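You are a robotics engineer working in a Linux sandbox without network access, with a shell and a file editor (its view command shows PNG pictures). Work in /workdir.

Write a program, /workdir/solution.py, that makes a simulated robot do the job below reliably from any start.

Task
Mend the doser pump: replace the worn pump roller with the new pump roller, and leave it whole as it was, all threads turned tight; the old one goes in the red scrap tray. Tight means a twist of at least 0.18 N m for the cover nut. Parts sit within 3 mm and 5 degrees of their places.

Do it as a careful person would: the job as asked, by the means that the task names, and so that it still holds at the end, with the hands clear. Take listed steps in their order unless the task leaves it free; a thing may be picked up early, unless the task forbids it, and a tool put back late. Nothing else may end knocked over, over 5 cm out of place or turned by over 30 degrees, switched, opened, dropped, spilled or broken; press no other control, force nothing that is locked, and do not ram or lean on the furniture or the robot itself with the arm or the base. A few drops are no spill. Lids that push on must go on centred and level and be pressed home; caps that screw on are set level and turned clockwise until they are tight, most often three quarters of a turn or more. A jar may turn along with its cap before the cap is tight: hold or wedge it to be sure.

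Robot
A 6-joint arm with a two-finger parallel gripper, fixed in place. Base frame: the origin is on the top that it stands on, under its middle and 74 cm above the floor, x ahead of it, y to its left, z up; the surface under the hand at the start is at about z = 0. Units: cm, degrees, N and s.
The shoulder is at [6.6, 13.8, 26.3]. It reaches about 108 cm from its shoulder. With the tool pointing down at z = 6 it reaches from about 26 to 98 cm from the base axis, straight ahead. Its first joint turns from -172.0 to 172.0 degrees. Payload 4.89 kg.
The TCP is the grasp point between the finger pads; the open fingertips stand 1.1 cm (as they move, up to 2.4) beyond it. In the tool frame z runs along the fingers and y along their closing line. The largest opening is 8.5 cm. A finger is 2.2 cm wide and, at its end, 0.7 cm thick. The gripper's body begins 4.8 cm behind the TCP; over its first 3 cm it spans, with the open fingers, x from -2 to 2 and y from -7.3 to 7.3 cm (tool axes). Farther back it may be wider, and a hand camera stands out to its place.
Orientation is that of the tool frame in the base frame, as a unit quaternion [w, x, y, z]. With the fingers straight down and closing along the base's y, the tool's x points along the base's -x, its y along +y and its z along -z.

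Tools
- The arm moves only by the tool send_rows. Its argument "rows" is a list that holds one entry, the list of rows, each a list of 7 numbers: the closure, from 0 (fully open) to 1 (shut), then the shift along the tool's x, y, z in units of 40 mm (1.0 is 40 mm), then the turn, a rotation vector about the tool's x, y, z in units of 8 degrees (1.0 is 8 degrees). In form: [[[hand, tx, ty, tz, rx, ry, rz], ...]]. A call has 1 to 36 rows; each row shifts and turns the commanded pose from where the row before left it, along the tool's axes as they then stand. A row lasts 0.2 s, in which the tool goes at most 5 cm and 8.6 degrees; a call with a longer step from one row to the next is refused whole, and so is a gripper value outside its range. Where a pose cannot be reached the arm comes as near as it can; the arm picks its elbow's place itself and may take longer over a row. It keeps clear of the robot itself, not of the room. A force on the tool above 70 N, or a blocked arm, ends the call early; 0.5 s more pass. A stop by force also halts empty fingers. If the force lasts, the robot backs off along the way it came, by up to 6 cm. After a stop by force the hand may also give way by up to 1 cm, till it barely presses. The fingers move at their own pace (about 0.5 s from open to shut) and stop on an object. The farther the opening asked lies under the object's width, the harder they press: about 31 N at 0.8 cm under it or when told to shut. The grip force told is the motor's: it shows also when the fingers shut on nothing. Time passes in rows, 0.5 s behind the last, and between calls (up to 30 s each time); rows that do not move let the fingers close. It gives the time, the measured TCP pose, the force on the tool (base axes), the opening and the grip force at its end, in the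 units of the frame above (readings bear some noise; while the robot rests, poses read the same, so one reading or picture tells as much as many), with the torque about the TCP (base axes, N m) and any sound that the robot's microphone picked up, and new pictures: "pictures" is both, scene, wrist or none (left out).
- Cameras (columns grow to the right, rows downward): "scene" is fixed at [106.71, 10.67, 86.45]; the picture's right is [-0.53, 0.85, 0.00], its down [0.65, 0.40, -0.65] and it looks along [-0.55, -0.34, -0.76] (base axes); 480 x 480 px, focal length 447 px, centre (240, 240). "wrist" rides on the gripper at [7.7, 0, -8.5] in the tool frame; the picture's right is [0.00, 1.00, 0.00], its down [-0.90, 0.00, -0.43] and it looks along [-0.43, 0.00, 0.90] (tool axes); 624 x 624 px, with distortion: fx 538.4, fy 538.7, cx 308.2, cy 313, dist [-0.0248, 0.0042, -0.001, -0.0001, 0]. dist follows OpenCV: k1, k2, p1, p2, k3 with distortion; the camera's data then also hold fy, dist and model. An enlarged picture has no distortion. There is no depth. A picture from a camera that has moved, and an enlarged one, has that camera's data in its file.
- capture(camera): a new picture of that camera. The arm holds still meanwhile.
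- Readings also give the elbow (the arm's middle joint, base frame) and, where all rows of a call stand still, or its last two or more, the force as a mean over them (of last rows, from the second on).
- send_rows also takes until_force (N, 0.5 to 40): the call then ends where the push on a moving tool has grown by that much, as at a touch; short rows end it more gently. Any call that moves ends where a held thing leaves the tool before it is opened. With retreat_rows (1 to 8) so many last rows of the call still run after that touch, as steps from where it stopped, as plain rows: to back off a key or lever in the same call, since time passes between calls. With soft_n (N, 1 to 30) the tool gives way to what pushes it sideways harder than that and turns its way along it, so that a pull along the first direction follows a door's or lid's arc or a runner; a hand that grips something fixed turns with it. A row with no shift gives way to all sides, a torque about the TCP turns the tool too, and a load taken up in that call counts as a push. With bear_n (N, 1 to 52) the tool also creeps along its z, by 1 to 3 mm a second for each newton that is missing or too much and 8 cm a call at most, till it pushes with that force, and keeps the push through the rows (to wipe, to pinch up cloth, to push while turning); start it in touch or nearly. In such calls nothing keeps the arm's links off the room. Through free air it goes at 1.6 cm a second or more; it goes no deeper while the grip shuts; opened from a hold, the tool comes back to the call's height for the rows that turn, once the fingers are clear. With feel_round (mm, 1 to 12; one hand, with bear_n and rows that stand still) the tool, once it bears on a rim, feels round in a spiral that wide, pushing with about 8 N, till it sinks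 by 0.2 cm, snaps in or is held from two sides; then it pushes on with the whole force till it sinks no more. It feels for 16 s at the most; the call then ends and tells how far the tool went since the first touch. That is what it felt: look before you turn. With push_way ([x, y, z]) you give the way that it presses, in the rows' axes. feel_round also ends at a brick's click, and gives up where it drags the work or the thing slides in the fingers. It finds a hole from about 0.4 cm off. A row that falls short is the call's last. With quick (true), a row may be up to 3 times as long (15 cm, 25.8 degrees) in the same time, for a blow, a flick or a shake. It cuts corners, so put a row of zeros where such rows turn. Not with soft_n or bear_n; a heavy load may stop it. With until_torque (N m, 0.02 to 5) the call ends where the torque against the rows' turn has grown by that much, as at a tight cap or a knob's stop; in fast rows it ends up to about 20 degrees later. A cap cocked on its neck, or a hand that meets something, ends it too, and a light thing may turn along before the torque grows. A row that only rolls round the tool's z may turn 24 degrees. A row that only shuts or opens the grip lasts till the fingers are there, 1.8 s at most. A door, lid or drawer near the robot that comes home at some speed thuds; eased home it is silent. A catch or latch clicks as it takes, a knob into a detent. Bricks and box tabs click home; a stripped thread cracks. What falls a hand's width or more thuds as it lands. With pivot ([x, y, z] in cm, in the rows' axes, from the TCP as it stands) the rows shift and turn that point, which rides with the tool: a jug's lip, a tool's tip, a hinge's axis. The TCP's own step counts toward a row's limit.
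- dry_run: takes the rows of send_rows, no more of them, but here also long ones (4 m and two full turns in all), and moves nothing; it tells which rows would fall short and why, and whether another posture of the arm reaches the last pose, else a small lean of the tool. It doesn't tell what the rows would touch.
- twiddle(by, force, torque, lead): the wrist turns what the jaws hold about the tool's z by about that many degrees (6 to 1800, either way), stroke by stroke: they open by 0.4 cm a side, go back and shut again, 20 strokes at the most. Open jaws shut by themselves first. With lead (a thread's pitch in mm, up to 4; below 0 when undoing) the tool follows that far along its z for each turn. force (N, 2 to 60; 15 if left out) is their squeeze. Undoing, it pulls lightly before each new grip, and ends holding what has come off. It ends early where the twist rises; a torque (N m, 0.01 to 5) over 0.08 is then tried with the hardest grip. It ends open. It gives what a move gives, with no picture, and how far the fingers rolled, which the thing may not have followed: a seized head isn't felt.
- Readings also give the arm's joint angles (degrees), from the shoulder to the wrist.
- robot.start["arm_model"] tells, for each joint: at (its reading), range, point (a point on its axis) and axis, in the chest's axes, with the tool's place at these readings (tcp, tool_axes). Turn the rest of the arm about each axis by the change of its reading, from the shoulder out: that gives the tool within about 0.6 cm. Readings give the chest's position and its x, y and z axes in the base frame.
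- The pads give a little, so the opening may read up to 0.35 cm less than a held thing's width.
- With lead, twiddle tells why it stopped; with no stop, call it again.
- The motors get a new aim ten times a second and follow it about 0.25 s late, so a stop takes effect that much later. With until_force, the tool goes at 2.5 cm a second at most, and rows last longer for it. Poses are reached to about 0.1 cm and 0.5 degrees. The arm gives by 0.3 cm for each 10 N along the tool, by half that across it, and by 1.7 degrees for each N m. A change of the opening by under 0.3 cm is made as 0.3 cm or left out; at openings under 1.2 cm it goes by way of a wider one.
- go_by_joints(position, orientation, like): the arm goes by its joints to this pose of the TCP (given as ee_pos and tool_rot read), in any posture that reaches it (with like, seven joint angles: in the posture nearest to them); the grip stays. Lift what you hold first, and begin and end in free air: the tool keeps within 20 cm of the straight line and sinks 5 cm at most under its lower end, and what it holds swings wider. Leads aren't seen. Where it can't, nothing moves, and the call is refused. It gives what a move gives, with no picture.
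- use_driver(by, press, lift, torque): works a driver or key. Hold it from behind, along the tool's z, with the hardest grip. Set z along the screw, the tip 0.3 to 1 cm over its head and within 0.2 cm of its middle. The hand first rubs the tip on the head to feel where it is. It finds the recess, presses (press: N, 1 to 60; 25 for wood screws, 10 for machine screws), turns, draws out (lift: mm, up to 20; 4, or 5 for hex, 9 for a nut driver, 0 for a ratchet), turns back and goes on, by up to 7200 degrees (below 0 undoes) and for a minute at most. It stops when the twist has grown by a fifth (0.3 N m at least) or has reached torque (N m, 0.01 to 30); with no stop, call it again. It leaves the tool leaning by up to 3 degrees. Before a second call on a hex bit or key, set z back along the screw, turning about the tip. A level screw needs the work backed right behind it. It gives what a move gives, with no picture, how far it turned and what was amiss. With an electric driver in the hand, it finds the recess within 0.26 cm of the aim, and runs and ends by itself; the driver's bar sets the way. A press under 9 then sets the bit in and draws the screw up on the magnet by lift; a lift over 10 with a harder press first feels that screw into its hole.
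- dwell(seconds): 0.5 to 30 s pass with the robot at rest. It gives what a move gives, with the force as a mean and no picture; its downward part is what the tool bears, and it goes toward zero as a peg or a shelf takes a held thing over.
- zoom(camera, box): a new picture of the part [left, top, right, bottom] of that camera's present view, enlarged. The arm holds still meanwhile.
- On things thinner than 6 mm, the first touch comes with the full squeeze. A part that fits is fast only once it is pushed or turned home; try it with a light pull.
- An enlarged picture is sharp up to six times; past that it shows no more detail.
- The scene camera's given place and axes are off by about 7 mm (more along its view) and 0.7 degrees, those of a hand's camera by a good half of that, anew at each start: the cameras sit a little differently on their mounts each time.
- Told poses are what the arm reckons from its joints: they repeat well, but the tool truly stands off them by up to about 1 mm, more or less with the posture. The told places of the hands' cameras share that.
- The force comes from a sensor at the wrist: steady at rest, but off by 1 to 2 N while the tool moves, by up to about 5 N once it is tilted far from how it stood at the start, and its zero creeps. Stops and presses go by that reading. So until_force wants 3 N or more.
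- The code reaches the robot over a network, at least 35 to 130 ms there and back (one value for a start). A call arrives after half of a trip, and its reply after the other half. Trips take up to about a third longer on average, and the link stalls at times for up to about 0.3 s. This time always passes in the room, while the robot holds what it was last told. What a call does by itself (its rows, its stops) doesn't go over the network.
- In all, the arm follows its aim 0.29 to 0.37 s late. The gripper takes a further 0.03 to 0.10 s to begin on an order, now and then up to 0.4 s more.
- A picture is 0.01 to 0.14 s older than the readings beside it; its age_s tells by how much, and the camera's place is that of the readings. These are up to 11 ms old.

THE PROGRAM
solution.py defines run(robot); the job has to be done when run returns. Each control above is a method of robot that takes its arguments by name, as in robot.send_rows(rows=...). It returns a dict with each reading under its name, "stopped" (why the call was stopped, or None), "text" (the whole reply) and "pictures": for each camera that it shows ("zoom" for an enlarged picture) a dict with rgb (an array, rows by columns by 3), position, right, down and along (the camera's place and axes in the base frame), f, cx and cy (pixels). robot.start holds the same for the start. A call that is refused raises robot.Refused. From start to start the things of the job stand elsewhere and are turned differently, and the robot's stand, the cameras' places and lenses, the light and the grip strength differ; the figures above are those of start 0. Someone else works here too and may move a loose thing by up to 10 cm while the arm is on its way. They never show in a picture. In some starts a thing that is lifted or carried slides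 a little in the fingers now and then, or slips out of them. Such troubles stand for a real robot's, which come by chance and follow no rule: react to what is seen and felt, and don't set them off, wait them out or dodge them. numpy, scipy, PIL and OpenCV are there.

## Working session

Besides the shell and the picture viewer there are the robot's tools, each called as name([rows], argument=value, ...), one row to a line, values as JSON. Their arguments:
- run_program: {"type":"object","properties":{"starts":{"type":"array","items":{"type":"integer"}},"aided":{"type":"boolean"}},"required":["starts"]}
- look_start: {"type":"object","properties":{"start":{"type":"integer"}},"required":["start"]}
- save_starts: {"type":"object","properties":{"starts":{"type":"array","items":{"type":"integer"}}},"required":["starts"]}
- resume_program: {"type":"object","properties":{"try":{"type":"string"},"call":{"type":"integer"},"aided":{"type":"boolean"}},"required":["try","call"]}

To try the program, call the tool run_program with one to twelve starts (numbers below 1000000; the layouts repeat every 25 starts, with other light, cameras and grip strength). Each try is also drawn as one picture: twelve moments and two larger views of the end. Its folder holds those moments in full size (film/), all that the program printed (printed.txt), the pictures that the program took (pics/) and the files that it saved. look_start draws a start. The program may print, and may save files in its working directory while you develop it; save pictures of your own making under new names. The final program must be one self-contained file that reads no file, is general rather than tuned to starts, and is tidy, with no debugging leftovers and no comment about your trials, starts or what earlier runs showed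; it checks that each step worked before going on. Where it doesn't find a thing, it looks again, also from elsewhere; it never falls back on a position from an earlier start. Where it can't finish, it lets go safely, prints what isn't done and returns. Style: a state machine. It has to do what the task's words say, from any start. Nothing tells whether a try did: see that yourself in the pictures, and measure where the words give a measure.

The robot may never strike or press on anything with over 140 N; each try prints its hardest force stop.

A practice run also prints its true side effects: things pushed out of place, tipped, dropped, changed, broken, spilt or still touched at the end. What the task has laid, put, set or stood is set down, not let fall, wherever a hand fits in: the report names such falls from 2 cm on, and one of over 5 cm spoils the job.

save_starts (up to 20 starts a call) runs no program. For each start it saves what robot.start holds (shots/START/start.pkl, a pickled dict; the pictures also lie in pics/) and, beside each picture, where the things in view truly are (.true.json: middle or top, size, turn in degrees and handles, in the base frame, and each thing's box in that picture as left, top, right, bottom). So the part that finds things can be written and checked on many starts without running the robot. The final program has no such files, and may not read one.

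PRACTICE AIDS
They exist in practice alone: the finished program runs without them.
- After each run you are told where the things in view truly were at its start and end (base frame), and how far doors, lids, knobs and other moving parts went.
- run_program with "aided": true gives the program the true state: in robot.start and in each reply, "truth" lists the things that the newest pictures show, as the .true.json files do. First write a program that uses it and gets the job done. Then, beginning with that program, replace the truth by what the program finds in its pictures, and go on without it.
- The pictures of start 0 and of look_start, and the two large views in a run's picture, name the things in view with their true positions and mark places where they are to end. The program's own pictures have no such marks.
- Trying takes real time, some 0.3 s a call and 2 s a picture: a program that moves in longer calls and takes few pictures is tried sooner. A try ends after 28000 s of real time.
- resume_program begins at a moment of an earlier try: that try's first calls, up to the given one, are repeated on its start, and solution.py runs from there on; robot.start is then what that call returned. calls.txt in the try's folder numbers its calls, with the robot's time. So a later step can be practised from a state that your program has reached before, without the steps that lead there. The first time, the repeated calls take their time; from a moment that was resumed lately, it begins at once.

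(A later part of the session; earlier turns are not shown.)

run_program(starts=[0,1,2,3,4,5,6,7,8,9,10,11], aided=true)

```text
start 0: the program ran to its end; ended at 36 s after 28 calls; force stops 0; side effects: none; picture: runs/009_start0/film.png
truly, at the start (base frame, cm): doser pump middle [53.8, -18.3, 4.8], turned -172.0 degrees; pump roller middle [78.2, -17.8, 2.0], turned 27.0 degrees; pump roller middle [54.3, -21.8, 7.4], turned -172.0 degrees; rotor bridge middle [54.0, -19.3, 9.7], turned -172.0 degrees; pump cover middle [54.0, -19.3, 9.4], turned -172.0 degrees; cover nut middle [60.7, -18.3, 9.6], turned -172.0 degrees; cover nut middle [47.3, -20.3, 9.6], turned -172.0 degrees; worn pump roller middle [53.6, -16.8, 7.4], turned -172.0 degrees; doser scrap tray top [31.5, -23.2, 0.4], turned 164.0 degrees
truly, at the end (base frame, cm): doser pump middle [53.8, -18.3, 4.8], turned -172.0 degrees; pump roller middle [78.2, -17.8, 2.0], turned 27.0 degrees; pump roller middle [54.3, -21.8, 7.4], turned -172.0 degrees; rotor bridge middle [54.0, -19.3, 9.7], turned -172.0 degrees; pump cover middle [54.0, -19.3, 9.4], turned -172.0 degrees; cover nut middle [60.7, -18.3, 9.6], turned -172.0 degrees; cover nut middle [47.3, -20.3, 9.6], turned -172.0 degrees; worn pump roller middle [53.6, -16.8, 7.4], turned -172.0 degrees; doser scrap tray top [31.5, -23.2, 0.4], turned 164.0 degrees; yellow parts board middle [84.6, -24.1, 1.1], turned 157.0 degrees; doser pump leaflet middle [73.0, -51.0, 13.3], turned -179.0 degrees
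[-0.01  0.09 -0.03] [ 0.11 -0.11  0.23]
[-0.03  0.06 -0.05] [0.21 0.24 0.18]
[-0.05  0.08 -0.06] [-0.32 -0.02  0.03]
[-0.03  0.07 -0.06] [-0.11 -0.12 -0.06]
[-0.02  0.07 -0.03] [ 0.01 -0.16  0.1 ]
[-0.06  0.06  0.02] [ 0.01 -0.16  0.1 ]
[-0.07  0.05  0.02] [-0.11 -0.12  0.05]
[-0.06  0.04  0.02] [-0.09  0.08  0.1 ]
[-0.07  0.05  0.01] [-0.11 -0.01  0.06]
[-0.05  0.02 -0.02] [-0.11 -0.01  0.06]
[-0.05  0.04 -0.02] [ 0.01 -0.16 -0.06]
[-0.06  0.03  0.03] [ 0.01 -0.16 -0.22]
[-0.11  0.1   0.  ] [-0.11 -0.    0.  ]
[{'name': 'pump roller', 'centre': [78.2, -17.8, 2.0], 'size': [2.5, 2.5, 2.4], 'yaw': 27.0, 'tilt': 0, 'foot_top_z': [0.8, 3.2]}]
[-0.05  0.06  0.02] [-0.11 -0.    0.  ]
[{'name': 'pump roller', 'centre': [78.2, -17.8, 2.0], 'size': [2.5, 2.5, 2.4], 'yaw': 27.0, 'tilt': 0, 'foot_top_z': [0.8, 3.2]}]
[-0.05  0.03  0.  ] [-0.11 -0.    0.  ]
real 47

start 1: the program ran to its end; ended at 39 s after 28 calls; force stops 0; side effects: none; picture: runs/009_start1/film.png
truly, at the start (base frame, cm): doser pump middle [54.6, -30.4, 4.8], turned -170.0 degrees; pump roller middle [52.7, -6.7, 1.2], turned -177.0 degrees; pump roller middle [55.2, -33.9, 7.4], turned -170.0 degrees; rotor bridge middle [54.8, -31.4, 9.7], turned -170.0 degrees; pump cover middle [54.8, -31.4, 9.4], turned -170.0 degrees; cover nut middle [61.5, -30.2, 9.6], turned -170.0 degrees; cover nut middle [48.1, -32.6, 9.6], turned -170.0 degrees; worn pump roller middle [54.3, -29.0, 7.4], turned -170.0 degrees; doser scrap tray top [28.4, -23.8, 0.4], turned 158.0 degrees; yellow parts board middle [83.4, -26.4, 1.1], turned 172.0 degrees
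truly, at the end (base frame, cm): doser pump middle [54.6, -30.4, 4.8], turned -170.0 degrees; pump roller middle [52.7, -6.7, 1.2], turned -177.0 degrees; pump roller middle [55.2, -33.9, 7.4], turned -170.0 degrees; rotor bridge middle [54.8, -31.4, 9.7], turned -170.0 degrees; pump cover middle [54.8, -31.4, 9.4], turned -170.0 degrees; cover nut middle [61.5, -30.2, 9.6], turned -170.0 degrees; cover nut middle [48.1, -32.6, 9.6], turned -170.0 degrees; worn pump roller middle [54.3, -29.0, 7.4], turned -170.0 degrees; red scrap tray middle [28.4, -23.8, 1.5], turned 158.0 degrees; yellow parts board middle [83.4, -26.4, 1.1], turned 172.0 degrees
[-0.05  0.04 -0.01] [0. 0. 0.]
[ 0.   -0.01 -0.02] [ 0.11 -0.12  0.31]
[ 0.    0.   -0.03] [ 0.    0.   -0.02]
[0.   0.   0.02] [0.   0.   0.19]
[0.   0.   0.01] [ 0.   0.  -0.1]
[0.01 0.03 0.05] [ 0.   0.  -0.1]
[ 0.04 -0.01  0.04] [-0.   -0.11 -0.04]
[ 0.04 -0.02  0.02] [-0.16  0.   -0.02]
[ 0.05 -0.02  0.01] [0.12 0.11 0.08]
[ 0.01 -0.02  0.02] [0.12 0.11 0.08]
[ 0.01 -0.02  0.01] [-0.16  0.   -0.02]
[0.   0.   0.02] [-0.16  0.   -0.02]
[-0.07  0.06  0.02] [-0.01  0.32  0.25]
[{'name': 'pump roller', 'centre': [52.7, -6.7, 1.2], 'size': [2.5, 2.5, 2.4], 'yaw': -177.0, 'tilt': 0, 'foot_top_z': [0.0, 2.4]}]
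[-0.08  0.02  0.08] [-0.01  0.32  0.08]
[{'name': 'pump roller', 'centre': [52.7, -6.7, 1.2], 'size': [2.5, 2.5, 2.4], 'yaw': -177.0, 'tilt': 0, 'foot_top_z': [0.0, 2.4]}]
[-0.04  0.    0.02] [-0.01  0.32  0.08]
real 50

start 2: the program ran to its end; ended at 40 s after 28 calls; force stops 0; side effects: none; picture: runs/009_start2/film.png
truly, at the start (base frame, cm): doser pump middle [55.5, -31.5, 4.8], turned 178.0 degrees; pump roller middle [60.4, -3.3, 1.2], turned 141.0 degrees; pump roller middle [55.4, -35.0, 7.4], turned 178.0 degrees; rotor bridge middle [55.5, -32.5, 9.7], turned 178.0 degrees; pump cover middle [55.5, -32.5, 9.4], turned 178.0 degrees; cover nut middle [62.3, -32.8, 9.6], turned 178.0 degrees; cover nut middle [48.7, -32.3, 9.6], turned 178.0 degrees; worn pump roller middle [55.6, -30.0, 7.4], turned 178.0 degrees; doser scrap tray top [30.7, -21.2, 0.4], turned 32.0 degrees; red scrap tray middle [30.7, -21.2, 1.5], turned 32.0 degrees
truly, at the end (base frame, cm): doser pump middle [55.5, -31.5, 4.8], turned 178.0 degrees; pump roller middle [60.4, -3.3, 1.2], turned 141.0 degrees; pump roller middle [55.4, -35.0, 7.4], turned 178.0 degrees; rotor bridge middle [55.5, -32.5, 9.7], turned 178.0 degrees; pump cover middle [55.5, -32.5, 9.4], turned 178.0 degrees; cover nut middle [62.3, -32.8, 9.6], turned 178.0 degrees; cover nut middle [48.7, -32.3, 9.6], turned 178.0 degrees; worn pump roller middle [55.6, -30.0, 7.4], turned 178.0 degrees; red scrap tray middle [30.7, -21.2, 1.5], turned 32.0 degrees; yellow parts board middle [88.7, -25.5, 1.1], turned -158.0 degrees
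[-0.04  0.04  0.01] [ 0.11  0.11 -0.11]
[-0.06  0.04 -0.03] [-0.12 -0.34 -0.12]
[-0.02  0.    0.05] [ 0.08 -0.08 -0.09]
[-0.02  0.    0.04] [ 0.11 -0.   -0.01]
[-0.02  0.02  0.02] [-0.   -0.16 -0.09]
[-0.02  0.    0.05] [-0.   -0.16 -0.09]
[-0.02  0.    0.04] [-0.23  0.12 -0.01]
[-0.02  0.    0.03] [-0.08  0.24  0.07]
[-0.03  0.    0.09] [ 0.12  0.11 -0.01]
[-0.04  0.02  0.07] [ 0.11 -0.    0.11]
[-0.03  0.03  0.07] [ 0.08  0.08 -0.25]
[ 0.01  0.   -0.01] [ 0.08  0.08 -0.25]
[0.04 0.   0.03] [ 0.01  0.16 -0.13]
[{'name': 'pump roller', 'centre': [60.4, -3.3, 1.2], 'size': [2.5, 2.5, 2.4], 'yaw': 141.0, 'tilt': 0, 'foot_top_z': [0.0, 2.4]}]
[ 0.02 -0.07  0.02] [ 0.01  0.16 -0.13]
[{'name': 'pump roller', 'centre': [60.4, -3.3, 1.2], 'size': [2.5, 2.5, 2.4], 'yaw': 141.0, 'tilt': 0, 'foot_top_z': [0.0, 2.4]}]
[ 0.01 -0.05  0.05] [ 0.01  0.16 -0.13]
real 50

start 3: the program ran to its end; ended at 41 s after 28 calls; force stops 0; side effects: none; picture: runs/009_start3/film.png
truly, at the start (base frame, cm): doser pump middle [37.9, 3.1, 4.8], turned -82.0 degrees; pump roller middle [25.1, 22.7, 2.0], turned -127.0 degrees; pump roller middle [41.4, 3.5, 7.4], turned -82.0 degrees; rotor bridge middle [38.9, 3.2, 9.7], turned -82.0 degrees; pump cover middle [38.9, 3.2, 9.4], turned -82.0 degrees; cover nut middle [38.0, 9.9, 9.6], turned -82.0 degrees; cover nut middle [39.8, -3.6, 9.6], turned -82.0 degrees; worn pump roller middle [36.4, 2.9, 7.4], turned -82.0 degrees; doser scrap tray top [56.0, -26.8, 0.4], turned -77.0 degrees; red scrap tray middle [56.0, -26.8, 1.5], turned -77.0 degrees; amber cup middle [68.2, -1.7, 4.6], turned 131.0 degrees
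truly, at the end (base frame, cm): doser pump middle [37.9, 3.1, 4.8], turned -82.0 degrees; pump roller middle [25.1, 22.7, 2.0], turned -127.0 degrees; pump roller middle [41.4, 3.5, 7.4], turned -82.0 degrees; rotor bridge middle [38.9, 3.2, 9.7], turned -82.0 degrees; pump cover middle [38.9, 3.2, 9.4], turned -82.0 degrees; cover nut middle [38.0, 9.9, 9.6], turned -82.0 degrees; cover nut middle [39.8, -3.6, 9.6], turned -82.0 degrees; worn pump roller middle [36.4, 2.9, 7.4], turned -82.0 degrees; doser scrap tray top [56.0, -26.8, 0.4], turned -77.0 degrees; yellow parts board middle [16.3, 18.7, 1.1], turned -50.0 degrees; doser pump leaflet middle [45.9, 29.4, 13.3], turned -44.0 degrees
[-0.03 -0.01 -0.01] [0.   0.11 0.11]
[-0.01  0.05 -0.07] [-0.22 -0.05 -0.15]
[ 0.    0.05 -0.08] [ 0.04 -0.16 -0.4 ]
[ 0.    0.05 -0.03] [ 0.05 -0.22 -0.4 ]
[ 0.    0.06 -0.04] [-0.12 -0.2  -0.14]
[ 0.04 -0.04 -0.01] [ 0.    0.   -0.14]
[ 0.04 -0.04 -0.01] [-0.11 -0.03 -0.04]
[ 0.04 -0.05 -0.02] [-0.04  0.16  0.02]
[ 0.04 -0.06 -0.04] [-0.03  0.11 -0.04]
[0.02 0.01 0.  ] [-0.03  0.11 -0.04]
[0.02 0.01 0.  ] [-0.06 -0.1  -0.4 ]
[0.02 0.01 0.01] [-0.06 -0.1  -0.4 ]
[ 0.04  0.06 -0.07] [-0.15 -0.05 -0.06]
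[{'name': 'pump roller', 'centre': [25.1, 22.7, 2.0], 'size': [2.5, 2.5, 2.4], 'yaw': -127.0, 'tilt': 0, 'foot_top_z': [0.8, 3.2]}]
[ 0.05 -0.02  0.  ] [-0.15 -0.05 -0.06]
[{'name': 'pump roller', 'centre': [25.1, 22.7, 2.0], 'size': [2.5, 2.5, 2.4], 'yaw': -127.0, 'tilt': 0, 'foot_top_z': [0.8, 3.2]}]
[ 0.02  0.07 -0.05] [-0.15 -0.05 -0.06]
real 53

start 4: the program ran to its end; ended at 35 s after 28 calls; force stops 0; side effects: none; picture: runs/009_start4/film.png
truly, at the start (base frame, cm): doser pump middle [54.1, -14.1, 4.8], turned -101.0 degrees; pump roller middle [66.3, -27.9, 1.2], turned 81.0 degrees; pump roller middle [57.5, -14.7, 7.4], turned -101.0 degrees; rotor bridge middle [55.1, -14.2, 9.7], turned -101.0 degrees; pump cover middle [55.1, -14.2, 9.4], turned -101.0 degrees; cover nut middle [56.4, -7.6, 9.6], turned -101.0 degrees; cover nut middle [53.7, -20.9, 9.6], turned -101.0 degrees; worn pump roller middle [52.6, -13.8, 7.4], turned -101.0 degrees; doser scrap tray top [31.2, -21.9, 0.4], turned 172.0 degrees; amber cup middle [35.5, -47.0, 4.6], turned -4.0 degrees; red scrap tray middle [31.2, -21.9, 1.5], turned 172.0 degrees; glass cloth middle [-0.1, -34.0, 2.4], its own corners [[8.4, -28.8, 1.3], [4.0, -41.6, 0.1], [-2.1, -34.6, 5.8], [-8.5, -20.9, 0.2]], 25% lying open
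truly, at the end (base frame, cm): doser pump middle [54.1, -14.1, 4.8], turned -101.0 degrees; pump roller middle [66.3, -27.9, 1.2], turned 81.0 degrees; pump roller middle [57.5, -14.7, 7.4], turned -101.0 degrees; rotor bridge middle [55.1, -14.2, 9.7], turned -101.0 degrees; pump cover middle [55.1, -14.2, 9.4], turned -101.0 degrees; cover nut middle [56.4, -7.6, 9.6], turned -101.0 degrees; cover nut middle [53.7, -20.9, 9.6], turned -101.0 degrees; worn pump roller middle [52.6, -13.8, 7.4], turned -101.0 degrees; doser scrap tray top [31.2, -21.9, 0.4], turned 172.0 degrees; yellow parts board middle [83.3, -20.6, 1.1], turned -175.0 degrees; doser pump leaflet middle [74.7, -53.5, 13.3], turned 175.0 degrees; amber cup middle [35.5, -47.0, 4.6], turned -4.0 degrees; red scrap tray middle [31.2, -21.9, 1.5], turned 172.0 degrees
[0.01 0.01 0.02] [0. 0. 0.]
[-0.02 -0.04  0.  ] [-0.25  0.2  -0.  ]
[-0.01 -0.04 -0.02] [ 0.07  0.09 -0.11]
[-0.01 -0.04 -0.04] [-0.01  0.11 -0.  ]
[ 0.   -0.04 -0.04] [-0.02  0.16 -0.02]
[ 0.04 -0.03  0.04] [-0.02  0.16 -0.02]
[ 0.04 -0.03  0.03] [ 0.    0.   -0.12]
[ 0.03 -0.03  0.02] [ 0.    0.   -0.02]
[ 0.03 -0.04  0.01] [0.1  0.13 0.11]
[ 0.04 -0.03  0.06] [0.1  0.13 0.11]
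[ 0.04 -0.03  0.06] [-0.07 -0.09 -0.02]
[-0.01 -0.01  0.04] [ 0.    0.   -0.02]
[ 0.   -0.01 -0.02] [ 0.01 -0.26 -0.3 ]
[{'name': 'pump roller', 'centre': [66.3, -27.9, 1.2], 'size': [2.5, 2.5, 2.4], 'yaw': 81.0, 'tilt': 0, 'foot_top_z': [0.0, 2.4]}]
[ 0.02 -0.02  0.07] [ 0.01 -0.26 -0.3 ]
[{'name': 'pump roller', 'centre': [66.3, -27.9, 1.2], 'size': [2.5, 2.5, 2.4], 'yaw': 81.0, 'tilt': 0, 'foot_top_z': [0.0, 2.4]}]
[-0.01 -0.01  0.05] [ 0.01 -0.26 -0.3 ]
real 48

start 5: the program ran to its end; ended at 38 s after 28 calls; force stops 0; side effects: none; picture: runs/009_start5/film.png
truly, at the start (base frame, cm): doser pump middle [58.1, -13.0, 4.8], turned 176.0 degrees; pump roller middle [55.1, -28.3, 1.2], turned 47.0 degrees; pump roller middle [57.8, -16.5, 7.4], turned 176.0 degrees; rotor bridge middle [58.0, -14.0, 9.7], turned 176.0 degrees; pump cover middle [58.0, -14.0, 9.4], turned 176.0 degrees; cover nut middle [64.8, -14.4, 9.6], turned 176.0 degrees; cover nut middle [51.2, -13.5, 9.6], turned 176.0 degrees; worn pump roller middle [58.2, -11.5, 7.4], turned 176.0 degrees; doser scrap tray top [31.4, -23.7, 0.4], turned 89.0 degrees; yellow parts board middle [84.4, -20.7, 1.1], turned 173.0 degrees
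truly, at the end (base frame, cm): doser pump middle [58.1, -13.0, 4.8], turned 176.0 degrees; pump roller middle [55.1, -28.3, 1.2], turned 47.0 degrees; pump roller middle [57.8, -16.5, 7.4], turned 176.0 degrees; rotor bridge middle [58.0, -14.0, 9.7], turned 176.0 degrees; pump cover middle [58.0, -14.0, 9.4], turned 176.0 degrees; cover nut middle [64.8, -14.4, 9.6], turned 176.0 degrees; cover nut middle [51.2, -13.5, 9.6], turned 176.0 degrees; worn pump roller middle [58.2, -11.5, 7.4], turned 176.0 degrees; doser scrap tray top [31.4, -23.7, 0.4], turned 89.0 degrees; doser pump leaflet middle [72.2, -48.6, 13.3], turned -177.0 degrees; amber cup middle [35.5, -47.0, 4.6], turned -4.0 degrees; red scrap tray middle [31.4, -23.7, 1.5], turned 89.0 degrees; yellow parts board middle [84.4, -20.7, 1.1], turned 173.0 degrees
[-0.02  0.01  0.02] [0. 0. 0.]
[-0.02  0.04 -0.01] [0.2  0.26 0.22]
[-0.02  0.05 -0.02] [ 0.    0.   -0.16]
[-0.02  0.05 -0.04] [ 0.11  0.02 -0.12]
[-0.01  0.04 -0.03] [0.07 0.09 0.16]
[-0.04  0.04  0.06] [0.07 0.09 0.16]
[-0.04  0.04  0.05] [ 0.02 -0.11 -0.01]
[-0.04  0.03  0.03] [-0.16 -0.02  0.16]
[-0.03  0.02  0.03] [-0.02  0.11 -0.01]
[-0.02  0.01  0.05] [-0.02  0.11  0.11]
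[-0.03  0.02  0.04] [-0.16 -0.02 -0.16]
[-0.09  0.04  0.01] [-0.07 -0.09 -0.16]
[-0.03  0.02  0.  ] [ 0.16 -0.02  0.02]
[{'name': 'pump roller', 'centre': [55.1, -28.3, 1.2], 'size': [2.5, 2.5, 2.4], 'yaw': 47.0, 'tilt': 0, 'foot_top_z': [0.0, 2.4]}]
[0.02 0.01 0.06] [ 0.16 -0.02  0.02]
[{'name': 'pump roller', 'centre': [55.1, -28.3, 1.2], 'size': [2.5, 2.5, 2.4], 'yaw': 47.0, 'tilt': 0, 'foot_top_z': [0.0, 2.4]}]
[-0.01  0.05  0.03] [ 0.16 -0.02  0.02]
real 49

start 6: the program ran to its end; ended at 42 s after 28 calls; force stops 0; side effects: none; picture: runs/009_start6/film.png
truly, at the start (base frame, cm): doser pump middle [44.6, -5.0, 4.8], turned -82.0 degrees; pump roller middle [35.3, 13.3, 2.0], turned 95.0 degrees; pump roller middle [48.0, -4.5, 7.4], turned -82.0 degrees; rotor bridge middle [45.6, -4.9, 9.7], turned -82.0 degrees; pump cover middle [45.6, -4.9, 9.4], turned -82.0 degrees; cover nut middle [44.6, 1.9, 9.6], turned -82.0 degrees; cover nut middle [46.5, -11.6, 9.6], turned -82.0 degrees; worn pump roller middle [43.1, -5.2, 7.4], turned -82.0 degrees; doser scrap tray top [61.3, -32.2, 0.4], turned 142.0 degrees; doser pump leaflet middle [52.3, 24.1, 13.3], turned -46.0 degrees; amber cup middle [75.3, -8.8, 4.6], turned 131.0 degrees
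truly, at the end (base frame, cm): doser pump middle [44.6, -5.0, 4.8], turned -82.0 degrees; pump roller middle [35.3, 13.3, 2.0], turned 95.0 degrees; pump roller middle [48.0, -4.5, 7.4], turned -82.0 degrees; rotor bridge middle [45.6, -4.9, 9.7], turned -82.0 degrees; pump cover middle [45.6, -4.9, 9.4], turned -82.0 degrees; cover nut middle [44.6, 1.9, 9.6], turned -82.0 degrees; cover nut middle [46.5, -11.6, 9.6], turned -82.0 degrees; worn pump roller middle [43.1, -5.2, 7.4], turned -82.0 degrees; doser scrap tray top [61.3, -32.2, 0.4], turned 142.0 degrees; doser pump leaflet middle [52.3, 24.1, 13.3], turned -46.0 degrees; yellow parts board middle [24.7, 13.1, 1.1], turned -34.0 degrees
[-0.03  0.02  0.02] [0.   0.11 0.  ]
[-0.02 -0.01  0.03] [ 0.04 -0.23  0.09]
[-0.02  0.    0.02] [ 0.12 -0.23 -0.09]
[-0.01  0.    0.01] [ 0.04 -0.23 -0.13]
[-0.01  0.01  0.01] [-0.07 -0.09 -0.02]
[-0.06 -0.03  0.03] [-0.07 -0.09 -0.02]
[-0.07 -0.03  0.02] [ 0.15 -0.21 -0.02]
[-0.07 -0.04  0.02] [ 0.25 -0.04 -0.09]
[-0.07 -0.04  0.01] [-0.09 -0.13  0.09]
[-0.02  0.06  0.01] [-0.09 -0.13  0.09]
[-0.03  0.01  0.01] [ 0.25 -0.04 -0.18]
[-0.03  0.03  0.02] [ 0.25 -0.04 -0.18]
[ 0.    0.08 -0.02] [ 0.1  -0.06 -0.02]
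[{'name': 'pump roller', 'centre': [35.3, 13.3, 2.0], 'size': [2.5, 2.5, 2.4], 'yaw': 95.0, 'tilt': 0, 'foot_top_z': [0.8, 3.2]}]
[-0.02 -0.02  0.03] [ 0.1  -0.06 -0.02]
[{'name': 'pump roller', 'centre': [35.3, 13.3, 2.0], 'size': [2.5, 2.5, 2.4], 'yaw': 95.0, 'tilt': 0, 'foot_top_z': [0.8, 3.2]}]
[-0.02  0.04  0.02] [ 0.1  -0.06 -0.02]
real 53

start 7: the program ran to its end; ended at 36 s after 28 calls; force stops 0; side effects: none; picture: runs/009_start7/film.png
truly, at the start (base frame, cm): doser pump middle [60.2, -21.9, 4.8], turned -158.0 degrees; pump roller middle [64.9, -36.6, 1.2], turned 178.0 degrees; pump roller middle [61.5, -25.2, 7.4], turned -158.0 degrees; rotor bridge middle [60.6, -22.8, 9.7], turned -158.0 degrees; pump cover middle [60.6, -22.8, 9.4], turned -158.0 degrees; cover nut middle [66.9, -20.3, 9.6], turned -158.0 degrees; cover nut middle [54.3, -25.4, 9.6], turned -158.0 degrees; worn pump roller middle [59.7, -20.5, 7.4], turned -158.0 degrees; doser scrap tray top [29.5, -23.9, 0.4], turned -162.0 degrees
truly, at the end (base frame, cm): doser pump middle [60.2, -21.9, 4.8], turned -158.0 degrees; pump roller middle [64.9, -36.6, 1.2], turned 178.0 degrees; pump roller middle [61.5, -25.2, 7.4], turned -158.0 degrees; rotor bridge middle [60.6, -22.8, 9.7], turned -158.0 degrees; pump cover middle [60.6, -22.8, 9.4], turned -158.0 degrees; cover nut middle [66.9, -20.3, 9.6], turned -158.0 degrees; cover nut middle [54.3, -25.4, 9.6], turned -158.0 degrees; worn pump roller middle [59.7, -20.5, 7.4], turned -158.0 degrees; doser scrap tray top [29.5, -23.9, 0.4], turned -162.0 degrees; doser pump leaflet middle [71.8, -54.9, 13.3], turned 180.0 degrees; yellow parts board middle [86.8, -23.7, 1.1], turned -164.0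 degrees; amber cup middle [35.5, -47.0, 4.6], turned -4.0 degrees; red scrap tray middle [29.5, -23.9, 1.5], turned -162.0 degrees
[-0.04  0.06 -0.04] [0. 0. 0.]
[-0.04  0.   -0.04] [ 0.12 -0.1   0.27]
[-0.04  0.01 -0.06] [0.   0.   0.09]
[-0.04  0.02 -0.07] [0.11 0.01 0.04]
[-0.04  0.03 -0.08] [-0.01  0.16 -0.  ]
[-0.08 -0.02 -0.05] [-0.01  0.16 -0.  ]
[-0.08 -0.01 -0.06] [ 0.12 -0.1   0.04]
[-0.08 -0.01 -0.07] [-0.16 -0.01  0.16]
[-0.09  0.   -0.01] [-0.01  0.11 -0.19]
[-0.09  0.03  0.  ] [-0.01  0.11 -0.07]
[-0.1   0.04 -0.01] [-0.16 -0.01  0.09]
[-0.09  0.05 -0.03] [-0.16 -0.01  0.09]
[-0.06  0.03 -0.08] [0.07 0.09 0.19]
[{'name': 'pump roller', 'centre': [64.9, -36.6, 1.2], 'size': [2.5, 2.5, 2.4], 'yaw': 178.0, 'tilt': 0, 'foot_top_z': [0.0, 2.4]}]
[-0.03  0.05 -0.03] [0.07 0.09 0.26]
[{'name': 'pump roller', 'centre': [64.9, -36.6, 1.2], 'size': [2.5, 2.5, 2.4], 'yaw': 178.0, 'tilt': 0, 'foot_top_z': [0.0, 2.4]}]
[-0.04  0.03 -0.03] [0.07 0.09 0.26]
real 46

start 8: the program ran to its end; ended at 40 s after 28 calls; force stops 0; side effects: none; picture: runs/009_start8/film.png
truly, at the start (base frame, cm): doser pump middle [44.6, -10.5, 4.8], turned -83.0 degrees; pump roller middle [43.2, 6.9, 1.2], turned 50.0 degrees; pump roller middle [48.1, -10.1, 7.4], turned -83.0 degrees; rotor bridge middle [45.6, -10.4, 9.7], turned -83.0 degrees; pump cover middle [45.6, -10.4, 9.4], turned -83.0 degrees; cover nut middle [44.8, -3.7, 9.6], turned -83.0 degrees; cover nut middle [46.4, -17.2, 9.6], turned -83.0 degrees; worn pump roller middle [43.1, -10.7, 7.4], turned -83.0 degrees; doser scrap tray top [63.8, -35.6, 0.4], turned -14.0 degrees; red scrap tray middle [63.8, -35.6, 1.5], turned -14.0 degrees
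truly, at the end (base frame, cm): doser pump middle [44.6, -10.5, 4.8], turned -83.0 degrees; pump roller middle [43.2, 6.9, 1.2], turned 50.0 degrees; pump roller middle [48.1, -10.1, 7.4], turned -83.0 degrees; rotor bridge middle [45.6, -10.4, 9.7], turned -83.0 degrees; pump cover middle [45.6, -10.4, 9.4], turned -83.0 degrees; cover nut middle [44.8, -3.7, 9.6], turned -83.0 degrees; cover nut middle [46.4, -17.2, 9.6], turned -83.0 degrees; worn pump roller middle [43.1, -10.7, 7.4], turned -83.0 degrees; doser scrap tray top [63.8, -35.6, 0.4], turned -14.0 degrees; doser pump leaflet middle [54.4, 21.2, 13.3], turned -45.0 degrees; yellow parts board middle [28.3, 8.3, 1.1], turned -39.0 degrees; amber cup middle [75.3, -8.8, 4.6], turned 131.0 degrees
[-0.04 -0.02 -0.01] [0.   0.   0.11]
[-0.04 -0.01 -0.05] [-0.14  0.22 -0.04]
[-0.04  0.   -0.07] [0.  0.  0.1]
[-0.04  0.   -0.03] [ 0.    0.   -0.16]
[-0.03  0.   -0.04] [ 0.    0.   -0.06]
[0.01 0.   0.04] [ 0.    0.   -0.15]
[0.01 0.   0.04] [ 0.01 -0.11 -0.16]
[0.01 0.   0.03] [-0.09  0.07  0.01]
[0.01 0.   0.02] [ 0.1   0.13 -0.16]
[-0.02 -0.03 -0.01] [ 0.22  0.14 -0.16]
[-0.03 -0.02 -0.01] [-0.09  0.07  0.01]
[-0.01 -0.04  0.  ] [-0.09  0.07  0.01]
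[-0.02 -0.01 -0.01] [ 0.15  0.17 -0.19]
[{'name': 'pump roller', 'centre': [43.2, 6.9, 1.2], 'size': [2.5, 2.5, 2.4], 'yaw': 50.0, 'tilt': 90, 'foot_top_z': [-0.5, 2.8]}]
[-0.05 -0.08  0.04] [ 0.15  0.17 -0.19]
[{'name': 'pump roller', 'centre': [43.2, 6.9, 1.2], 'size': [2.5, 2.5, 2.4], 'yaw': 50.0, 'tilt': 90, 'foot_top_z': [-0.5, 2.8]}]
[-0.02 -0.04  0.02] [ 0.16  0.01 -0.19]
real 52

start 9: the program ran to its end; ended at 38 s after 28 calls; force stops 0; side effects: none; picture: runs/009_start9/film.png
truly, at the start (base frame, cm): doser pump middle [40.8, -15.1, 4.8], turned -79.0 degrees; pump roller middle [48.7, -1.8, 1.2], turned 21.0 degrees; pump roller middle [44.3, -14.5, 7.4], turned -79.0 degrees; rotor bridge middle [41.8, -15.0, 9.7], turned -79.0 degrees; pump cover middle [41.8, -15.0, 9.4], turned -79.0 degrees; cover nut middle [40.5, -8.3, 9.6], turned -79.0 degrees; cover nut middle [43.1, -21.6, 9.6], turned -79.0 degrees; worn pump roller middle [39.4, -15.4, 7.4], turned -79.0 degrees; doser scrap tray top [62.1, -30.4, 0.4], turned -46.0 degrees
truly, at the end (base frame, cm): doser pump middle [40.8, -15.1, 4.8], turned -79.0 degrees; pump roller middle [48.7, -1.8, 1.2], turned 21.0 degrees; pump roller middle [44.3, -14.5, 7.4], turned -79.0 degrees; rotor bridge middle [41.8, -15.0, 9.7], turned -79.0 degrees; pump cover middle [41.8, -15.0, 9.4], turned -79.0 degrees; cover nut middle [40.5, -8.3, 9.6], turned -79.0 degrees; cover nut middle [43.1, -21.6, 9.6], turned -79.0 degrees; worn pump roller middle [39.4, -15.4, 7.4], turned -79.0 degrees; doser scrap tray top [62.1, -30.4, 0.4], turned -46.0 degrees; amber cup middle [71.8, -5.3, 4.6], turned 131.0 degrees; doser pump leaflet middle [48.1, 26.7, 13.3], turned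 -40.0 degrees; red scrap tray middle [62.1, -30.4, 1.5], turned -46.0 degrees; yellow parts board middle [21.4, 15.1, 1.1], turned -43.0 degrees
[-0.01  0.04 -0.01] [0. 0. 0.]
[-0.03 -0.04 -0.01] [ 0.12 -0.11 -0.12]
[-0.03 -0.03 -0.01] [ 0.08  0.08 -0.13]
[-0.03 -0.02 -0.03] [-0.    0.11 -0.12]
[-0.03 -0.02  0.04] [-0.16 -0.    0.04]
[ 0.01 -0.02  0.02] [-0.16 -0.    0.04]
[ 0.01 -0.01  0.01] [0.   0.   0.11]
[ 0.   -0.01  0.  ] [-0.    0.16 -0.29]
[ 0.   -0.01 -0.02] [0.23 0.   0.11]
[0.   0.01 0.05] [0.23 0.   0.11]
[0.   0.02 0.05] [-0.    0.16 -0.13]
[0.   0.02 0.01] [-0.    0.16 -0.13]
[ 0.02 -0.06  0.09] [-0.26 -0.02  0.11]
[{'name': 'pump roller', 'centre': [48.7, -1.8, 1.2], 'size': [2.5, 2.5, 2.4], 'yaw': 21.0, 'tilt': 0, 'foot_top_z': [0.0, 2.4]}]
[-0.03 -0.06  0.05] [-0.26 -0.02  0.11]
[{'name': 'pump roller', 'centre': [48.7, -1.8, 1.2], 'size': [2.5, 2.5, 2.4], 'yaw': 21.0, 'tilt': 0, 'foot_top_z': [0.0, 2.4]}]
[-0.05 -0.02 -0.01] [-0.26 -0.02  0.11]
real 50

start 10: the program ran to its end; ended at 36 s after 28 calls; force stops 0; side effects: none; picture: runs/009_start10/film.png
truly, at the start (base frame, cm): doser pump middle [53.6, -5.1, 4.8], turned -180.0 degrees; pump roller middle [71.4, -30.8, 2.0], turned -151.0 degrees; pump roller middle [53.6, -8.6, 7.4], turned -180.0 degrees; rotor bridge middle [53.6, -6.1, 9.7], turned -180.0 degrees; pump cover middle [53.6, -6.1, 9.4], turned -180.0 degrees; cover nut middle [60.4, -6.1, 9.6], turned -180.0 degrees; cover nut middle [46.8, -6.2, 9.6], turned -180.0 degrees; worn pump roller middle [53.6, -3.6, 7.4], turned -180.0 degrees; doser scrap tray top [29.3, -23.3, 0.4], turned -148.0 degrees; yellow parts board middle [81.0, -23.1, 1.1], turned 153.0 degrees
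truly, at the end (base frame, cm): doser pump middle [53.6, -5.1, 4.8], turned -180.0 degrees; pump roller middle [71.4, -30.8, 2.0], turned -151.0 degrees; pump roller middle [53.6, -8.6, 7.4], turned -180.0 degrees; rotor bridge middle [53.6, -6.1, 9.7], turned -180.0 degrees; pump cover middle [53.6, -6.1, 9.4], turned -180.0 degrees; cover nut middle [60.4, -6.1, 9.6], turned -180.0 degrees; cover nut middle [46.8, -6.2, 9.6], turned -180.0 degrees; worn pump roller middle [53.6, -3.6, 7.4], turned -180.0 degrees; doser scrap tray top [29.3, -23.3, 0.4], turned -148.0 degrees; yellow parts board middle [81.0, -23.1, 1.1], turned 153.0 degrees; doser pump leaflet middle [74.0, -53.5, 13.3], turned 175.0 degrees; amber cup middle [35.5, -47.0, 4.6], turned -4.0 degrees
[-0.02  0.06  0.02] [0. 0. 0.]
[-0.05  0.01  0.02] [-0.09 -0.13  0.19]
[-0.05  0.01  0.01] [ 0.25 -0.03 -0.13]
[-0.03  0.01 -0.02] [ 0.02 -0.11 -0.17]
[-0.03  0.01  0.  ] [ 0.16  0.03 -0.29]
[-0.01  0.06  0.02] [ 0.16  0.03 -0.39]
[-0.01  0.07  0.01] [-0.07 -0.25 -0.28]
[-0.01  0.07  0.  ] [-0.19  0.13 -0.13]
[0.01 0.05 0.  ] [-0.13  0.09 -0.17]
[-0.06 -0.02  0.03] [-0.13  0.09 -0.05]
[-0.03  0.02  0.02] [ 0.03 -0.16 -0.29]
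[-0.05  0.03  0.02] [ 0.03 -0.16 -0.29]
[-0.11 -0.02  0.  ] [-0.2   0.1  -0.04]
[{'name': 'pump roller', 'centre': [71.4, -30.8, 2.0], 'size': [2.5, 2.5, 2.4], 'yaw': -151.0, 'tilt': 0, 'foot_top_z': [0.8, 3.2]}]
[-0.1  -0.04  0.03] [-0.2   0.1  -0.04]
[{'name': 'pump roller', 'centre': [71.4, -30.8, 2.0], 'size': [2.5, 2.5, 2.4], 'yaw': -151.0, 'tilt': 0, 'foot_top_z': [0.8, 3.2]}]
[-0.08 -0.02 -0.02] [-0.2   0.1  -0.04]
real 46

start 11: the program ran to its end; ended at 41 s after 28 calls; force stops 0; side effects: none; picture: runs/009_start11/film.png
truly, at the start (base frame, cm): doser pump middle [48.4, -5.5, 4.8], turned -27.0 degrees; pump roller middle [33.5, 3.7, 1.2], turned 2.0 degrees; pump roller middle [50.0, -2.4, 7.4], turned -27.0 degrees; rotor bridge middle [48.9, -4.6, 9.7], turned -27.0 degrees; pump cover middle [48.9, -4.6, 9.4], turned -27.0 degrees; cover nut middle [42.8, -1.5, 9.6], turned -27.0 degrees; cover nut middle [54.9, -7.7, 9.6], turned -27.0 degrees; worn pump roller middle [47.8, -6.8, 7.4], turned -27.0 degrees; doser scrap tray top [57.9, -30.5, 0.4], turned -73.0 degrees; red scrap tray middle [57.9, -30.5, 1.5], turned -73.0 degrees
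truly, at the end (base frame, cm): doser pump middle [48.4, -5.5, 4.8], turned -27.0 degrees; pump roller middle [33.5, 3.7, 1.2], turned 2.0 degrees; pump roller middle [50.0, -2.4, 7.4], turned -27.0 degrees; rotor bridge middle [48.9, -4.6, 9.7], turned -27.0 degrees; pump cover middle [48.9, -4.6, 9.4], turned -27.0 degrees; cover nut middle [42.8, -1.5, 9.6], turned -27.0 degrees; cover nut middle [54.9, -7.7, 9.6], turned -27.0 degrees; worn pump roller middle [47.8, -6.8, 7.4], turned -27.0 degrees; doser scrap tray top [57.9, -30.5, 0.4], turned -73.0 degrees; doser pump leaflet middle [48.9, 25.2, 13.3], turned -45.0 degrees; yellow parts board middle [19.9, 18.6, 1.1], turned -42.0 degrees; amber cup middle [71.8, -5.3, 4.6], turned 131.0 degrees
[-0.03  0.   -0.01] [0.11 0.   0.11]
[ 0.   -0.02 -0.03] [-0.25  0.07 -0.05]
[ 0.   -0.02 -0.04] [-0.25  0.04 -0.01]
[ 0.   -0.02 -0.05] [-0.02  0.11 -0.05]
[ 0.01 -0.02 -0.06] [ 0.   0.  -0.1]
[-0.01  0.    0.02] [ 0.   0.  -0.1]
[-0.01 -0.01  0.02] [-0.13  0.09  0.08]
[ 0.   -0.02  0.02] [0.04 0.25 0.15]
[ 0.   -0.02  0.01] [-0.04  0.23  0.08]
[-0.02 -0.04  0.01] [-0.04  0.23  0.08]
[-0.04 -0.03  0.  ] [-0.13 -0.19  0.15]
[-0.05 -0.02  0.02] [-0.13 -0.19  0.15]
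[-0.06 -0.01 -0.03] [-0.15 -0.07 -0.26]
[{'name': 'pump roller', 'centre': [33.5, 3.7, 1.2], 'size': [2.5, 2.5, 2.4], 'yaw': 2.0, 'tilt': 0, 'foot_top_z': [0.0, 2.4]}]
[-0.11  0.02  0.04] [-0.15 -0.07 -0.26]
[{'name': 'pump roller', 'centre': [33.5, 3.7, 1.2], 'size': [2.5, 2.5, 2.4], 'yaw': 2.0, 'tilt': 0, 'foot_top_z': [0.0, 2.4]}]
[-0.02 -0.02 -0.03] [-0.15 -0.07 -0.26]
real 53
```

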